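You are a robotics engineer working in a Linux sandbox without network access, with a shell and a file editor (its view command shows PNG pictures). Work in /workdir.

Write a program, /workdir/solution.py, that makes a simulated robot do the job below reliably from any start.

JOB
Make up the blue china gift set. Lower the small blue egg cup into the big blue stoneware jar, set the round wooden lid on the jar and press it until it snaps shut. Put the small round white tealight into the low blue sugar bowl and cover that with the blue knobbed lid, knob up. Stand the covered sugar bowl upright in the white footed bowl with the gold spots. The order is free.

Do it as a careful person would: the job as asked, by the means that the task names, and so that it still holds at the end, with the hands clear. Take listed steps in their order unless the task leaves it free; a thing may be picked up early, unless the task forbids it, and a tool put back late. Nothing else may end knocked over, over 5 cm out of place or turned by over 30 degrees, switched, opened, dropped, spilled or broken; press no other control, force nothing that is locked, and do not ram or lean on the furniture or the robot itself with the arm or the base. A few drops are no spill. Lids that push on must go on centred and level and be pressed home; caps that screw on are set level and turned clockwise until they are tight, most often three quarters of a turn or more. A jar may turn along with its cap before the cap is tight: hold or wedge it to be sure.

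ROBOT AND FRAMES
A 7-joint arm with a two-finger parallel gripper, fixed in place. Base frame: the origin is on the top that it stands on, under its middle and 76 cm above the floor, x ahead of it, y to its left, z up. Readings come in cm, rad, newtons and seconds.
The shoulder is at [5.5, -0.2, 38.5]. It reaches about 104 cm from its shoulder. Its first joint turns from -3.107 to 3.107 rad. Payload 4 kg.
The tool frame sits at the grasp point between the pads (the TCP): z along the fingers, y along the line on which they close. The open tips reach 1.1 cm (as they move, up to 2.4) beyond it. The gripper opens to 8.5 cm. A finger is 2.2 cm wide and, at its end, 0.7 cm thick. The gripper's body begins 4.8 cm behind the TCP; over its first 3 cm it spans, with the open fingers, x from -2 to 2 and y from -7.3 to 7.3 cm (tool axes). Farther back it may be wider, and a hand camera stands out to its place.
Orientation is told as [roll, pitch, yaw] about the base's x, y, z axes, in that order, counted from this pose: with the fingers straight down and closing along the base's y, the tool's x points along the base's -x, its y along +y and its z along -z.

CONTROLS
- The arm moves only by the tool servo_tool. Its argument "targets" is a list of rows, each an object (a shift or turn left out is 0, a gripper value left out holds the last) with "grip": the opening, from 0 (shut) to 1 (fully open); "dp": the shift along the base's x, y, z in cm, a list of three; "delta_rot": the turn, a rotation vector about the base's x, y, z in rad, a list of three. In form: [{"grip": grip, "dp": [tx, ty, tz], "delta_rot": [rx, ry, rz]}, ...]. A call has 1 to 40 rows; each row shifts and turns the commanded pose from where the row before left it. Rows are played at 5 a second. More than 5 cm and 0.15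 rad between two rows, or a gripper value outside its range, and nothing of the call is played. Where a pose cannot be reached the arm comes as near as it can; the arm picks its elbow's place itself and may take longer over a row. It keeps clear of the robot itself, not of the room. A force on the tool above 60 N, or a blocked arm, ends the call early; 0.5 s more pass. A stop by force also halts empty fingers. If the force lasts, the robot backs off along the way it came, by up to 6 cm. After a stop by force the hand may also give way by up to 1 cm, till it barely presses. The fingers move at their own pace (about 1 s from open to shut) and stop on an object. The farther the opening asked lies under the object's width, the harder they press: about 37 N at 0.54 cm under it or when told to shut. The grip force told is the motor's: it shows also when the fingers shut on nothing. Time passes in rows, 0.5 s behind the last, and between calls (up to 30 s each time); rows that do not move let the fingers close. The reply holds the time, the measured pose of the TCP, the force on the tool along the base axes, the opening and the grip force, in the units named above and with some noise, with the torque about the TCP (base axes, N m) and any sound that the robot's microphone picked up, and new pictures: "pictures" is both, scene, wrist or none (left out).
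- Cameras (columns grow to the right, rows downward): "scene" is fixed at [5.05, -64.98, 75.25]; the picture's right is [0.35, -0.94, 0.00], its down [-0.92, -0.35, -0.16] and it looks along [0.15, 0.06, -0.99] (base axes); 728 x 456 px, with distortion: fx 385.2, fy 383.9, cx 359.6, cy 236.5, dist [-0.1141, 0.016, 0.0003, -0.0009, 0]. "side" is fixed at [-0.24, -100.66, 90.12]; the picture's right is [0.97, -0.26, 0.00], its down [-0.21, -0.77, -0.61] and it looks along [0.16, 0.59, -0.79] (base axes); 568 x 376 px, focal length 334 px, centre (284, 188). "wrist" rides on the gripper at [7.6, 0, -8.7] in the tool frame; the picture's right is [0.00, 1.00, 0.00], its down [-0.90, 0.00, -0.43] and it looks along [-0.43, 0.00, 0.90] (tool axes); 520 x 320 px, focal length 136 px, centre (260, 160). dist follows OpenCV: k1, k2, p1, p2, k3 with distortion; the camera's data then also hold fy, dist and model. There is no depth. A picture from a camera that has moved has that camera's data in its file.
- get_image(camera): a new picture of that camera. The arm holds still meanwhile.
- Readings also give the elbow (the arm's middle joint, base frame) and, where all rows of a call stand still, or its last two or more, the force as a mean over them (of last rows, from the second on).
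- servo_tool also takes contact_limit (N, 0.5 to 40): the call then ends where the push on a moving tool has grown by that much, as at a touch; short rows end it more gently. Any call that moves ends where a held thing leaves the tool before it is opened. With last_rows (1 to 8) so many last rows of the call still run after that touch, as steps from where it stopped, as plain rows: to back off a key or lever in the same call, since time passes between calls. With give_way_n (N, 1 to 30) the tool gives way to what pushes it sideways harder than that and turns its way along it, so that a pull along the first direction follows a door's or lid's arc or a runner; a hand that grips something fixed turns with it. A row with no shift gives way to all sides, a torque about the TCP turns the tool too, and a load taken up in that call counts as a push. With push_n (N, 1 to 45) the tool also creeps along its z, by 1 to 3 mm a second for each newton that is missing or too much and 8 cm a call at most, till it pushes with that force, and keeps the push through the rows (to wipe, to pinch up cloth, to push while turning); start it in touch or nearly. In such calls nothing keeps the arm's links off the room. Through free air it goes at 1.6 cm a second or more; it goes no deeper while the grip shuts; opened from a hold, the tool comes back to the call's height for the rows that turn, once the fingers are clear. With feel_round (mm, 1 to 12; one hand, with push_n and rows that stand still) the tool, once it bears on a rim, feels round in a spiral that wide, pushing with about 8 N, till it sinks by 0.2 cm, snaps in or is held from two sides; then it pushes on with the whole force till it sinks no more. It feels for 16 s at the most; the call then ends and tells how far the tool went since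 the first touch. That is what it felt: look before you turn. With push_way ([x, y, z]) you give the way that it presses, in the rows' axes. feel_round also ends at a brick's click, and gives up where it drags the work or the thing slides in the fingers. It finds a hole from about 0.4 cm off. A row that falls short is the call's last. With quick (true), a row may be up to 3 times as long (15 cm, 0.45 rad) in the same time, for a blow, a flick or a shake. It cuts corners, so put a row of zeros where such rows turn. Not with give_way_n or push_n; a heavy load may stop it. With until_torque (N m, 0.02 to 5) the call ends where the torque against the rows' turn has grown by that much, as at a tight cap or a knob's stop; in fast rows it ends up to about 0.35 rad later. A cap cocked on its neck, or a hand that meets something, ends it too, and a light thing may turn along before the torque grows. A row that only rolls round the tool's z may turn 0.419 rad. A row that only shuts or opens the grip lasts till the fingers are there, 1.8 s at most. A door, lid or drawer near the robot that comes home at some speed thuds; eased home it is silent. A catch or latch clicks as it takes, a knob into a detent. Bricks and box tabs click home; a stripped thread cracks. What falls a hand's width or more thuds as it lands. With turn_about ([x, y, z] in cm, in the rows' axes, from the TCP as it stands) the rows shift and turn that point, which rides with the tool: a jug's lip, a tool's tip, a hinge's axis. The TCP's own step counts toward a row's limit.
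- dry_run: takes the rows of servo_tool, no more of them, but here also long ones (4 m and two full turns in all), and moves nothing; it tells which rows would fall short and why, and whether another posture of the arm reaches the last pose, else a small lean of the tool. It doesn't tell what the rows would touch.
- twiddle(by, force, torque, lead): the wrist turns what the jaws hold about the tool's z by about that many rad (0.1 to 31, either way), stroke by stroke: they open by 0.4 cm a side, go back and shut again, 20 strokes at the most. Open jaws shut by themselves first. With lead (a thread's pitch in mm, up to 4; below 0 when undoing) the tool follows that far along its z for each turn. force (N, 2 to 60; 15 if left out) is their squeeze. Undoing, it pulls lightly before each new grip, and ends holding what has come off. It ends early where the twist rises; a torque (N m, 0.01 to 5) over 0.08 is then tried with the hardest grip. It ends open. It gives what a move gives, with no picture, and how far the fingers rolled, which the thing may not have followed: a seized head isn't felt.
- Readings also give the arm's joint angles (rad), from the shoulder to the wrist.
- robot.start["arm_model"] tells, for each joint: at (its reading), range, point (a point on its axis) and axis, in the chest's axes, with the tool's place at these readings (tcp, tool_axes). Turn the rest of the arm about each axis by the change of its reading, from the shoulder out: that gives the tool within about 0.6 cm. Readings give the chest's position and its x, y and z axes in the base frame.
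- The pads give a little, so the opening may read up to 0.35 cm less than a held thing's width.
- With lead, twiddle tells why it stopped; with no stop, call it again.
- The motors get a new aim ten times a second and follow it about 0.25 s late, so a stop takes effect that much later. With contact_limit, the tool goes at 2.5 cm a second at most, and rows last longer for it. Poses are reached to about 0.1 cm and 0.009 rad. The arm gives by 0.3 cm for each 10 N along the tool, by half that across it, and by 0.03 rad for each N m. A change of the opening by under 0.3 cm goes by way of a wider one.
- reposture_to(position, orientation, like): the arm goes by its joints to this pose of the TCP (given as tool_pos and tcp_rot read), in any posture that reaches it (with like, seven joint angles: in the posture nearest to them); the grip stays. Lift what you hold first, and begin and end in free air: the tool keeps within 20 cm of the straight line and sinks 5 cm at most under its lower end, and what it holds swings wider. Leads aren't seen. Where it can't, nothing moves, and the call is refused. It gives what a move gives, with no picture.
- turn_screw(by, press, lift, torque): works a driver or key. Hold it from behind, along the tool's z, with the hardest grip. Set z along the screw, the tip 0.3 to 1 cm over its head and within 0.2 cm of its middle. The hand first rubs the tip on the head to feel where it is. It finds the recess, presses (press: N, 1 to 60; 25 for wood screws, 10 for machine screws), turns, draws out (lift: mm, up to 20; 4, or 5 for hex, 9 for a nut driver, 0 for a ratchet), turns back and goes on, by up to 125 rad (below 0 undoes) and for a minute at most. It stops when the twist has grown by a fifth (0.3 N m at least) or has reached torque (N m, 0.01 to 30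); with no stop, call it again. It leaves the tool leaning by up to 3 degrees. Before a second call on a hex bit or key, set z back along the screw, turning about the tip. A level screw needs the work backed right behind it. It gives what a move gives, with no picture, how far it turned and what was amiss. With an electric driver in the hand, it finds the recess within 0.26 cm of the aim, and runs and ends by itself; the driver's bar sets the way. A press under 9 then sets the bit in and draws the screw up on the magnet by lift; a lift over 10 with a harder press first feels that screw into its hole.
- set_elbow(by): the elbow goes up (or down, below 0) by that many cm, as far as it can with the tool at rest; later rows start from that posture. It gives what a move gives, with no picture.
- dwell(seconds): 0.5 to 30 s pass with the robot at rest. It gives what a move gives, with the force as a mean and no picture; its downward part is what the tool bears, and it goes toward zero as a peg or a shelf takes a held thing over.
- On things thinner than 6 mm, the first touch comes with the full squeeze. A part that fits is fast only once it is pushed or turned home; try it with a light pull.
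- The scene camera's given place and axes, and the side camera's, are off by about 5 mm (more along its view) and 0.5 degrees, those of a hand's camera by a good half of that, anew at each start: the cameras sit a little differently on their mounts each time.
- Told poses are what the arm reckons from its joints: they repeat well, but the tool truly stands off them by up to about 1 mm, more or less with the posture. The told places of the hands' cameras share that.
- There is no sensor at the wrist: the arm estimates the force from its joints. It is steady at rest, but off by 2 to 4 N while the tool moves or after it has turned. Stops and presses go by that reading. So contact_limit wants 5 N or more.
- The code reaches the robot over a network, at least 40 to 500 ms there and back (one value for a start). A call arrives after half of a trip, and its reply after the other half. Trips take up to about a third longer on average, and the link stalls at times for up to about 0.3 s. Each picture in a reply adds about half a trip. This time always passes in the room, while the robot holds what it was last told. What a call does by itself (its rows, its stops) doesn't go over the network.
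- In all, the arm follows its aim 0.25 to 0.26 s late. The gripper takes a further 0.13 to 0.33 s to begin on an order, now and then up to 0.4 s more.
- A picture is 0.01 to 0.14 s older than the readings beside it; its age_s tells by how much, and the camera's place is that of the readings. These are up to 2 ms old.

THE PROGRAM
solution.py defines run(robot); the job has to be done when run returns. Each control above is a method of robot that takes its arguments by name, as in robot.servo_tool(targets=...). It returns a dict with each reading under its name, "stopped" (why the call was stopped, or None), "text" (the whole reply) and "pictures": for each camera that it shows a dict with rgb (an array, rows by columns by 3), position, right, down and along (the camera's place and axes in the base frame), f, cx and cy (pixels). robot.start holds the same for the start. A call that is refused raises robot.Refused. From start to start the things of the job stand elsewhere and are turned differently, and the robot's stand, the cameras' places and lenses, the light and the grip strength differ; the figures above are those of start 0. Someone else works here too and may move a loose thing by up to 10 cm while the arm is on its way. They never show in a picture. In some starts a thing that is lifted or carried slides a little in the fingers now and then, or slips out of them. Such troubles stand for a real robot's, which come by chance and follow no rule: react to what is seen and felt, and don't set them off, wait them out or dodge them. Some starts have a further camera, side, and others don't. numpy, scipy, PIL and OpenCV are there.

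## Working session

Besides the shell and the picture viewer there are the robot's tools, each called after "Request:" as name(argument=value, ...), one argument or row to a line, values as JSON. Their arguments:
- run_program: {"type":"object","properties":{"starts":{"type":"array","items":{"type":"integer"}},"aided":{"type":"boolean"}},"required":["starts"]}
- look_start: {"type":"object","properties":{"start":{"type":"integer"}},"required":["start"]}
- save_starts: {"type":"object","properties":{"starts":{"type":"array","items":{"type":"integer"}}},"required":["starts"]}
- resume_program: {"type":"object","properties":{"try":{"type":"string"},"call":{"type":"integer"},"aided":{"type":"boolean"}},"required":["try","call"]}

Start 0 reads:
time_s: 0.0
tool_pos: [23.38, -43.51, 36.79]
tcp_rot: [-0.002, 0.0, 0.0]
ft_force: [0.0, 0.0, 0.0]
wrist_torque: [0.0, 0.0, 0.0]
finger_gap: 8.53
grip_force: 0.1
joint angles: [-1.157, 0.408, 0.056, 1.463, -0.023, 1.269, -1.927]
elbow: [12.3, -15.6, 77.1]
chest position: [0.0, -0.01, 38.47]
chest axes: [[1.0, 0.0004, 0.0], [-0.0004, 1.0, 0.0], [0.0, 0.0, 1.0]]
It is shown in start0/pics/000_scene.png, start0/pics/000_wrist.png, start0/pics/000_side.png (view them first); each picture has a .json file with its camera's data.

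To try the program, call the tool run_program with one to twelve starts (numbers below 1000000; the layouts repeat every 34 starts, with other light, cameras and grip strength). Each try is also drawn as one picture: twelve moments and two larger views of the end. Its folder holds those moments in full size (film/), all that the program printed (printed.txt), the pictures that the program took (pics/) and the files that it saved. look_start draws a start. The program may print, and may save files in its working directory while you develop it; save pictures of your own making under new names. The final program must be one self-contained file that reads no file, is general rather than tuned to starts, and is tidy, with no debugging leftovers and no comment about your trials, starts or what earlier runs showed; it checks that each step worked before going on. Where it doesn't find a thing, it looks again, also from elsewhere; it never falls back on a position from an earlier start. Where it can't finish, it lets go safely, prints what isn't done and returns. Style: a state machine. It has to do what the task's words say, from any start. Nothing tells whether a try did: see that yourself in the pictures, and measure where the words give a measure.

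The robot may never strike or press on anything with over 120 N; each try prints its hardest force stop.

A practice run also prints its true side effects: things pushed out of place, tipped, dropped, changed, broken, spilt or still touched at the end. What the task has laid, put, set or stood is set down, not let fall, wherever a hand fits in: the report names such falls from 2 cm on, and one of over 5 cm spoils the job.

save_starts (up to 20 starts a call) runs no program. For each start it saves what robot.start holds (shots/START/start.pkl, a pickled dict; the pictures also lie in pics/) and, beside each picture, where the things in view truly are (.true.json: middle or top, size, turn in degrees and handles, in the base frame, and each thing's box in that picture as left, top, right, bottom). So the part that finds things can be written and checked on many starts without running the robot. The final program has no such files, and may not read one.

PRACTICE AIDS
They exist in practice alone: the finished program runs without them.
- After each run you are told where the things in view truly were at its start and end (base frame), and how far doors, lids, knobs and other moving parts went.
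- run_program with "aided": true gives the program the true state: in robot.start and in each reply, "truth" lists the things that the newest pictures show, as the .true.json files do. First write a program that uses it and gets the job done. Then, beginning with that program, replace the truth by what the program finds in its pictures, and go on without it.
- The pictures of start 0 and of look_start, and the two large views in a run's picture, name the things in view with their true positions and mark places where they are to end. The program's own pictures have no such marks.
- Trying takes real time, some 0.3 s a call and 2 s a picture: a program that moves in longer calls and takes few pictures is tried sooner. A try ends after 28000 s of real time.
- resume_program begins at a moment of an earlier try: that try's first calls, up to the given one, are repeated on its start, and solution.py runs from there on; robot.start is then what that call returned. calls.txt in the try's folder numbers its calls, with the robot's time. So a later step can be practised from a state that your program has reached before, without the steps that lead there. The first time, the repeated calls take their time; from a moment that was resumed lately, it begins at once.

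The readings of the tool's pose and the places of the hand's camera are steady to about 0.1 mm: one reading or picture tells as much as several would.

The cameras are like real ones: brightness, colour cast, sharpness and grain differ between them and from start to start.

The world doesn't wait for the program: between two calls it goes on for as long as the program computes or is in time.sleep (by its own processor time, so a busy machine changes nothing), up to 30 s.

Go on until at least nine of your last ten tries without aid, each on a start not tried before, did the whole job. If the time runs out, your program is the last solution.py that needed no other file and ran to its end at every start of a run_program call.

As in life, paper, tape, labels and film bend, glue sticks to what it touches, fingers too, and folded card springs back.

```bash
cd /workdir && ls -laR . | head -50 && cat start0/pics/*.json && nproc && free -g && python3 -c "import cv2, numpy, scipy; print(cv2.__version__, numpy.__version__, scipy.__version__)"
```

```text
.:
total 16
drwxr-xr-x  4 agent agent 4096 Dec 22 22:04 .
drwxr-xr-x 22 root  root  4096 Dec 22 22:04 ..
drwxr-xr-x  2 agent agent 4096 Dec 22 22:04 pics
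drwxr-xr-x  3 agent agent 4096 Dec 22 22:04 start0

./pics:
total 8
drwxr-xr-x 2 agent agent 4096 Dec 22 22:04 .
drwxr-xr-x 4 agent agent 4096 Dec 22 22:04 ..

./start0:
total 12
drwxr-xr-x 3 agent agent 4096 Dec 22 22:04 .
drwxr-xr-x 4 agent agent 4096 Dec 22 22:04 ..
drwxr-xr-x 2 agent agent 4096 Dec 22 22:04 pics

./start0/pics:
total 1120
drwxr-xr-x 2 agent agent   4096 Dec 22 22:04 .
drwxr-xr-x 3 agent agent   4096 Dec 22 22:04 ..
-rw-r--r-- 1 agent agent    272 Jan  1  1970 000_scene.json
-rw-r--r-- 1 agent agent 469866 Jan  1  1970 000_scene.png
-rw-r--r-- 1 agent agent    196 Jan  1  1970 000_side.json
-rw-r--r-- 1 agent agent 384215 Jan  1  1970 000_side.png
-rw-r--r-- 1 agent agent    194 Jan  1  1970 000_wrist.json
-rw-r--r-- 1 agent agent 270331 Jan  1  1970 000_wrist.png
{"position": [5.05, -64.98, 75.25], "right": [0.3504, -0.9366, 0.0], "down": [-0.9249, -0.346, -0.1577], "along": [0.1477, 0.0553, -0.9875], "f": 385.2, "cx": 359.6, "cy": 236.5, "fy": 383.9, "dist": [-0.1141, 0.016, 0.0003, -0.0009, 0], "model": "radial", "age_s": 0.049}{"position": [-0.24, -100.66, 90.12], "right": [0.9657, -0.2596, 0.0], "down": [-0.2062, -0.767, -0.6076], "along": [0.1577, 0.5867, -0.7943], "f": 334.5, "cx": 284.0, "cy": 188.0, "age_s": 0.035}{"position": [15.77, -43.41, 45.5], "right": [0.0005, 1.0, -0.0005], "down": [0.9029, -0.0003, 0.4299], "along": [0.4299, -0.0007, -0.9029], "f": 135.5, "cx": 260.0, "cy": 160.0, "age_s": 0.028}2
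               total        used        free      shared  buff/cache   available
Mem:               3           0           3           0           0           3
Swap:              0           0           0
4.12.0 2.3.5 1.16.1
```

View /workdir/start0/pics/000_scene.png

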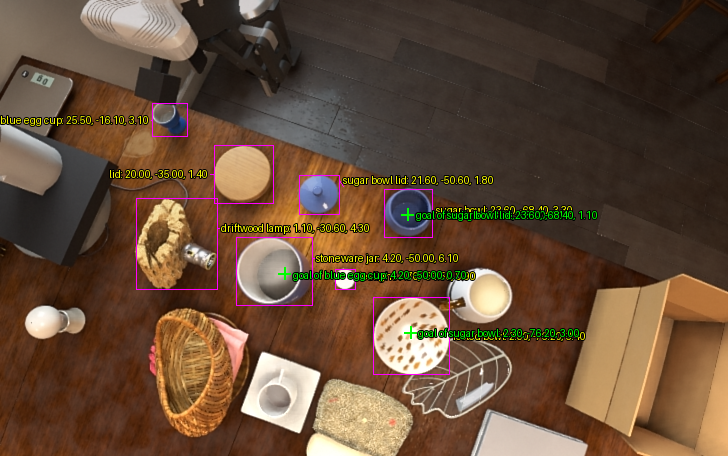

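View /workdir/start0/pics/000_wrist.png

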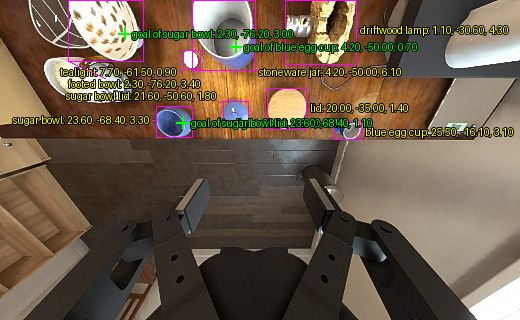

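View /workdir/start0/pics/000_side.png

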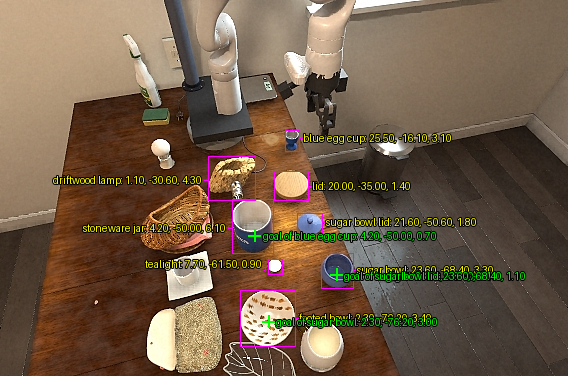

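Request:
save_starts(
  starts=[0,1,2,3,4,5,6,7,8,9,10,11,12,13,14,15,16,17,18,19],
)

```text
shots/0: start.pkl, pics/000_scene.true.json, pics/000_wrist.true.json, pics/000_side.true.json
shots/1: start.pkl, pics/000_scene.true.json, pics/000_wrist.true.json, pics/000_side.true.json
shots/2: start.pkl, pics/000_scene.true.json, pics/000_wrist.true.json, pics/000_side.true.json
shots/3: start.pkl, pics/000_scene.true.json, pics/000_wrist.true.json, pics/000_side.true.json
shots/4: start.pkl, pics/000_scene.true.json, pics/000_wrist.true.json, pics/000_side.true.json
shots/5: start.pkl, pics/000_scene.true.json, pics/000_wrist.true.json, pics/000_side.true.json
shots/6: start.pkl, pics/000_scene.true.json, pics/000_wrist.true.json, pics/000_side.true.json
shots/7: start.pkl, pics/000_scene.true.json, pics/000_wrist.true.json, pics/000_side.true.json
shots/8: start.pkl, pics/000_scene.true.json, pics/000_wrist.true.json, pics/000_side.true.json
shots/9: start.pkl, pics/000_scene.true.json, pics/000_wrist.true.json, pics/000_side.true.json
shots/10: start.pkl, pics/000_scene.true.json, pics/000_wrist.true.json, pics/000_side.true.json
shots/11: start.pkl, pics/000_scene.true.json, pics/000_wrist.true.json, pics/000_side.true.json
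shots/12: start.pkl, pics/000_scene.true.json, pics/000_wrist.true.json, pics/000_side.true.json
shots/13: start.pkl, pics/000_scene.true.json, pics/000_wrist.true.json, pics/000_side.true.json
shots/14: start.pkl, pics/000_scene.true.json, pics/000_wrist.true.json, pics/000_side.true.json
shots/15: start.pkl, pics/000_scene.true.json, pics/000_wrist.true.json, pics/000_side.true.json
shots/16: start.pkl, pics/000_scene.true.json, pics/000_wrist.true.json, pics/000_side.true.json
shots/17: start.pkl, pics/000_scene.true.json, pics/000_wrist.true.json, pics/000_side.true.json
shots/18: start.pkl, pics/000_scene.true.json, pics/000_wrist.true.json, pics/000_side.true.json
shots/19: start.pkl, pics/000_scene.true.json, pics/000_wrist.true.json, pics/000_side.true.json
```

```bash
cd /workdir && ls shots/0 shots/0/pics; cat shots/0/pics/000_scene.true.json; echo; python3 -c "
import pickle
d=pickle.load(open('shots/0/start.pkl','rb'))
for k,v in d.items():
    if k=='pictures':
        for c,p in v.items():
            print(c,{a:(b if a!='rgb' else b.shape) for a,b in p.items()})
    else: print(k,v)
"; pip list 2>/dev/null; which gcc g++ cc clang
```

```text
shots/0:
pics
start.pkl

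shots/0/pics:
000_scene.json
000_scene.png
000_scene.true.json
000_side.json
000_side.png
000_side.true.json
000_wrist.json
000_wrist.png
000_wrist.true.json
{"time_s": 0.0, "things": [{"name": "blue egg cup", "centre": [25.5, -16.1, 3.1], "size": [5.0, 5.0, 6.2], "yaw": -85.0, "tilt": 0, "foot_top_z": [0.0, 6.2], "box": [152, 103, 187, 136]}, {"name": "stoneware jar", "centre": [4.2, -50.0, 6.1], "size": [11.1, 11.1, 12.2], "yaw": -62.0, "tilt": 0, "foot_top_z": [0.0, 12.2], "box": [236, 237, 312, 305]}, {"name": "tealight", "centre": [7.7, -61.5, 0.9], "size": [3.8, 3.8, 1.7], "yaw": -102.0, "tilt": 0, "foot_top_z": [0.0, 1.7], "box": [335, 269, 355, 289]}, {"name": "sugar bowl", "centre": [23.6, -68.4, 3.3], "size": [8.9, 8.9, 6.5], "yaw": -66.0, "tilt": 0, "foot_top_z": [0.0, 6.5], "box": [384, 189, 432, 237]}, {"name": "sugar bowl lid", "centre": [21.6, -50.6, 1.8], "size": [7.8, 7.8, 3.6], "yaw": 166.0, "tilt": 0, "foot_top_z": [0.0, 3.6], "handles": [[21.6, -50.6, 3.2]], "box": [299, 175, 339, 214]}, {"name": "footed bowl", "centre": [2.3, -76.2, 3.4], "size": [13.2, 13.2, 6.9], "yaw": 90.0, "tilt": 0, "foot_top_z": [0.0, 6.9], "box": [373, 297, 449, 374]}, {"name": "lid", "centre": [20.0, -35.0, 1.4], "size": [11.5, 11.5, 2.7], "yaw": 90.0, "tilt": 0, "foot_top_z": [0.0, 2.7], "box": [214, 145, 273, 203]}, {"name": "driftwood lamp", "centre": [1.1, -30.6, 4.3], "size": [17.1, 8.6, 12.9], "yaw": -2.0, "tilt": 90, "foot_top_z": [0.0, 8.6], "box": [136, 198, 217, 289]}]}
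stopped None
text time_s: 0.0
tool_pos: [23.38, -43.51, 36.79]
tcp_rot: [-0.002, 0.0, 0.0]
ft_force: [0.0, 0.0, 0.0]
wrist_torque: [0.0, 0.0, 0.0]
finger_gap: 8.53
grip_force: 0.1
joint angles: [-1.157, 0.408, 0.056, 1.463, -0.023, 1.269, -1.927]
elbow: [12.3, -15.6, 77.1]
chest position: [0.0, -0.01, 38.47]
chest axes: [[1.0, 0.0004, 0.0], [-0.0004, 1.0, 0.0], [0.0, 0.0, 1.0]]
time_s 0.0
tool_pos [23.38, -43.51, 36.79]
tcp_rot [-0.002, 0.0, 0.0]
ft_force [0.0, 0.0, 0.0]
wrist_torque [0.0, 0.0, 0.0]
finger_gap 8.53
grip_force 0.1
joint angles [-1.157, 0.408, 0.056, 1.463, -0.023, 1.269, -1.927]
elbow [12.3, -15.6, 77.1]
chest position [0.0, -0.01, 38.47]
chest axes [[1.0, 0.0004, 0.0], [-0.0004, 1.0, 0.0], [0.0, 0.0, 1.0]]
scene {'position': array([  5.05, -64.98,  75.25]), 'right': array([ 0.3504, -0.9366,  0.    ]), 'down': array([-0.9249, -0.346 , -0.1577]), 'along': array([ 0.1477,  0.0553, -0.9875]), 'f': 385.2, 'cx': 359.6, 'cy': 236.5, 'fy': 383.9, 'dist': array([-0.1141,  0.016 ,  0.0003, -0.0009,  0.    ]), 'model': 'radial', 'age_s': 0.049, 'rgb': (456, 728, 3)}
wrist {'position': array([ 15.77, -43.41,  45.5 ]), 'right': array([ 5.e-04,  1.e+00, -5.e-04]), 'down': array([ 9.029e-01, -3.000e-04,  4.299e-01]), 'along': array([ 4.299e-01, -7.000e-04, -9.029e-01]), 'f': 135.5, 'cx': 260.0, 'cy': 160.0, 'age_s': 0.028, 'rgb': (320, 520, 3)}
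side {'position': array([  -0.24, -100.66,   90.12]), 'right': array([ 0.9657, -0.2596,  0.    ]), 'down': array([-0.2062, -0.767 , -0.6076]), 'along': array([ 0.1577,  0.5867, -0.7943]), 'f': 334.5, 'cx': 284.0, 'cy': 188.0, 'age_s': 0.035, 'rgb': (376, 568, 3)}
arm_model {'at': [-1.15646, 0.40911, 0.0555, 1.46311, -0.02251, 1.26833, -1.92737], 'range': [[-3.05433, 3.05433], [-2.19911, 2.19911], [-3.05433, 3.05433], [0.03491, 2.53073], [-3.05433, 3.05433], [-2.04204, 2.04204], [-3.05433, 3.05433]], 'point': [[6.0, 0.0, -12.83], [5.51, -0.22, 0.0], [8.29, -8.13, 19.31], [12.26, -15.57, 38.59], [19.8, -34.0, 32.41], [23.35, -43.47, 29.27], [23.37, -43.49, 12.52]], 'axis': [[0.0, 0.0, 1.0], [0.9154, 0.4025, 0.0], [-0.1601, 0.3641, -0.9175], [0.9345, 0.3554, -0.022], [-0.3334, 0.895, 0.2962], [0.937, 0.3493, -0.0006], [0.0, 0.0018, 1.0]], 'slides': [False, False, False, False, False, False, False], 'tcp': [23.37, -43.52, -1.68], 'tool_axes': [[-1.0, -0.0003, 0.0], [-0.0003, 1.0, -0.0018], [0.0, -0.0018, -1.0]]}which: no gcc in (/usr/local/sbin:/usr/local/bin:/usr/sbin:/usr/bin:/sbin:/bin)
which: no g++ in (/usr/local/sbin:/usr/local/bin:/usr/sbin:/usr/bin:/sbin:/bin)
which: no cc in (/usr/local/sbin:/usr/local/bin:/usr/sbin:/usr/bin:/sbin:/bin)
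which: no clang in (/usr/local/sbin:/usr/local/bin:/usr/sbin:/usr/bin:/sbin:/bin)
```

Request:
save_starts(
  starts=[20,21,22,23,24,25,26,27,28,29,30,31,32,33,34,35,36,37,38,39],
)

```text
shots/20: start.pkl, pics/000_scene.true.json, pics/000_wrist.true.json, pics/000_side.true.json
shots/21: start.pkl, pics/000_scene.true.json, pics/000_wrist.true.json, pics/000_side.true.json
shots/22: start.pkl, pics/000_scene.true.json, pics/000_wrist.true.json, pics/000_side.true.json
shots/23: start.pkl, pics/000_scene.true.json, pics/000_wrist.true.json, pics/000_side.true.json
shots/24: start.pkl, pics/000_scene.true.json, pics/000_wrist.true.json, pics/000_side.true.json
shots/25: start.pkl, pics/000_scene.true.json, pics/000_wrist.true.json, pics/000_side.true.json
shots/26: start.pkl, pics/000_scene.true.json, pics/000_wrist.true.json, pics/000_side.true.json
shots/27: start.pkl, pics/000_scene.true.json, pics/000_wrist.true.json, pics/000_side.true.json
shots/28: start.pkl, pics/000_scene.true.json, pics/000_wrist.true.json, pics/000_side.true.json
shots/29: start.pkl, pics/000_scene.true.json, pics/000_wrist.true.json, pics/000_side.true.json
shots/30: start.pkl, pics/000_scene.true.json, pics/000_wrist.true.json, pics/000_side.true.json
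shots/31: start.pkl, pics/000_scene.true.json, pics/000_wrist.true.json, pics/000_side.true.json
shots/32: start.pkl, pics/000_scene.true.json, pics/000_wrist.true.json, pics/000_side.true.json
shots/33: start.pkl, pics/000_scene.true.json, pics/000_wrist.true.json, pics/000_side.true.json
shots/34: start.pkl, pics/000_scene.true.json, pics/000_wrist.true.json, pics/000_side.true.json
shots/35: start.pkl, pics/000_scene.true.json, pics/000_wrist.true.json, pics/000_side.true.json
shots/36: start.pkl, pics/000_scene.true.json, pics/000_wrist.true.json, pics/000_side.true.json
shots/37: start.pkl, pics/000_scene.true.json, pics/000_wrist.true.json, pics/000_side.true.json
shots/38: start.pkl, pics/000_scene.true.json, pics/000_wrist.true.json, pics/000_side.true.json
shots/39: start.pkl, pics/000_scene.true.json, pics/000_wrist.true.json, pics/000_side.true.json
```

```bash
cd /workdir && python3 -c "
import pickle, json, numpy as np
for s in range(40):
    d=pickle.load(open(f'shots/{s}/start.pkl','rb'))
    t=json.load(open(f'shots/{s}/pics/000_scene.true.json'))
    print(s, d['tool_pos'], d['tcp_rot'], d['chest position'], {c:(p['rgb'].shape[:2], p['f']) for c,p in d['pictures'].items()}, d['pictures']['scene']['position'], d['pictures']['scene']['along'])
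    for th in t['things']:
        print('     ', th['name'], th['centre'], th['size'], th['tilt'], th['foot_top_z'])
" | head -220; python3 -c "
import pkgutil
print([m.name for m in pkgutil.iter_modules() if 'site-packages' in str(m.module_finder) or 'dist-packages' in str(m.module_finder)])"
```

```text
0 [23.38, -43.51, 36.79] [-0.002, 0.0, 0.0] [0.0, -0.01, 38.47] {'scene': ((456, 728), 385.2), 'wrist': ((320, 520), 135.5), 'side': ((376, 568), 334.5)} [  5.05 -64.98  75.25] [ 0.1477  0.0553 -0.9875]
      blue egg cup [25.5, -16.1, 3.1] [5.0, 5.0, 6.2] 0 [0.0, 6.2]
      stoneware jar [4.2, -50.0, 6.1] [11.1, 11.1, 12.2] 0 [0.0, 12.2]
      tealight [7.7, -61.5, 0.9] [3.8, 3.8, 1.7] 0 [0.0, 1.7]
      sugar bowl [23.6, -68.4, 3.3] [8.9, 8.9, 6.5] 0 [0.0, 6.5]
      sugar bowl lid [21.6, -50.6, 1.8] [7.8, 7.8, 3.6] 0 [0.0, 3.6]
      footed bowl [2.3, -76.2, 3.4] [13.2, 13.2, 6.9] 0 [0.0, 6.9]
      lid [20.0, -35.0, 1.4] [11.5, 11.5, 2.7] 0 [0.0, 2.7]
      driftwood lamp [1.1, -30.6, 4.3] [17.1, 8.6, 12.9] 90 [0.0, 8.6]
1 [47.6, -27.21, 33.47] [0.0, 0.002, 0.0] [-0.02, 0.01, 38.47] {'scene': ((456, 728), 352.9), 'wrist': ((320, 520), 135.5), 'side': ((376, 568), 331.6)} [39.9  49.81 76.52] [-0.2745 -0.5411 -0.7949]
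      blue egg cup [-0.4, 24.5, 3.1] [5.0, 5.0, 6.2] 0 [0.0, 6.2]
      stoneware jar [47.5, 6.2, 6.1] [11.1, 11.1, 12.2] 0 [0.0, 12.2]
      tealight [57.0, 4.9, 0.9] [3.8, 3.8, 1.7] 0 [0.0, 1.7]
      sugar bowl [71.5, 25.7, 3.3] [8.9, 8.9, 6.5] 0 [0.0, 6.5]
      sugar bowl lid [57.2, 24.2, 1.8] [7.8, 7.8, 3.6] 0 [0.0, 3.6]
      footed bowl [76.3, 2.2, 3.4] [13.2, 13.2, 6.9] 0 [0.0, 6.9]
      woven basket [42.8, -16.9, 8.7] [16.0, 19.8, 11.6] 3 [2.2, 15.2]
['OpenGL', 'PIL', 'absl', 'etils', 'fsspec', 'glfw', 'importlib_resources', 'mujoco', 'numpy', 'scipy', 'typing_extensions', 'zipp']Traceback (most recent call last):
  File "<string>", line 8, in <module>
    print('     ', th['name'], th['centre'], th['size'], th['tilt'], th['foot_top_z'])
                                             ~~^^^^^^^^
KeyError: 'size'
```

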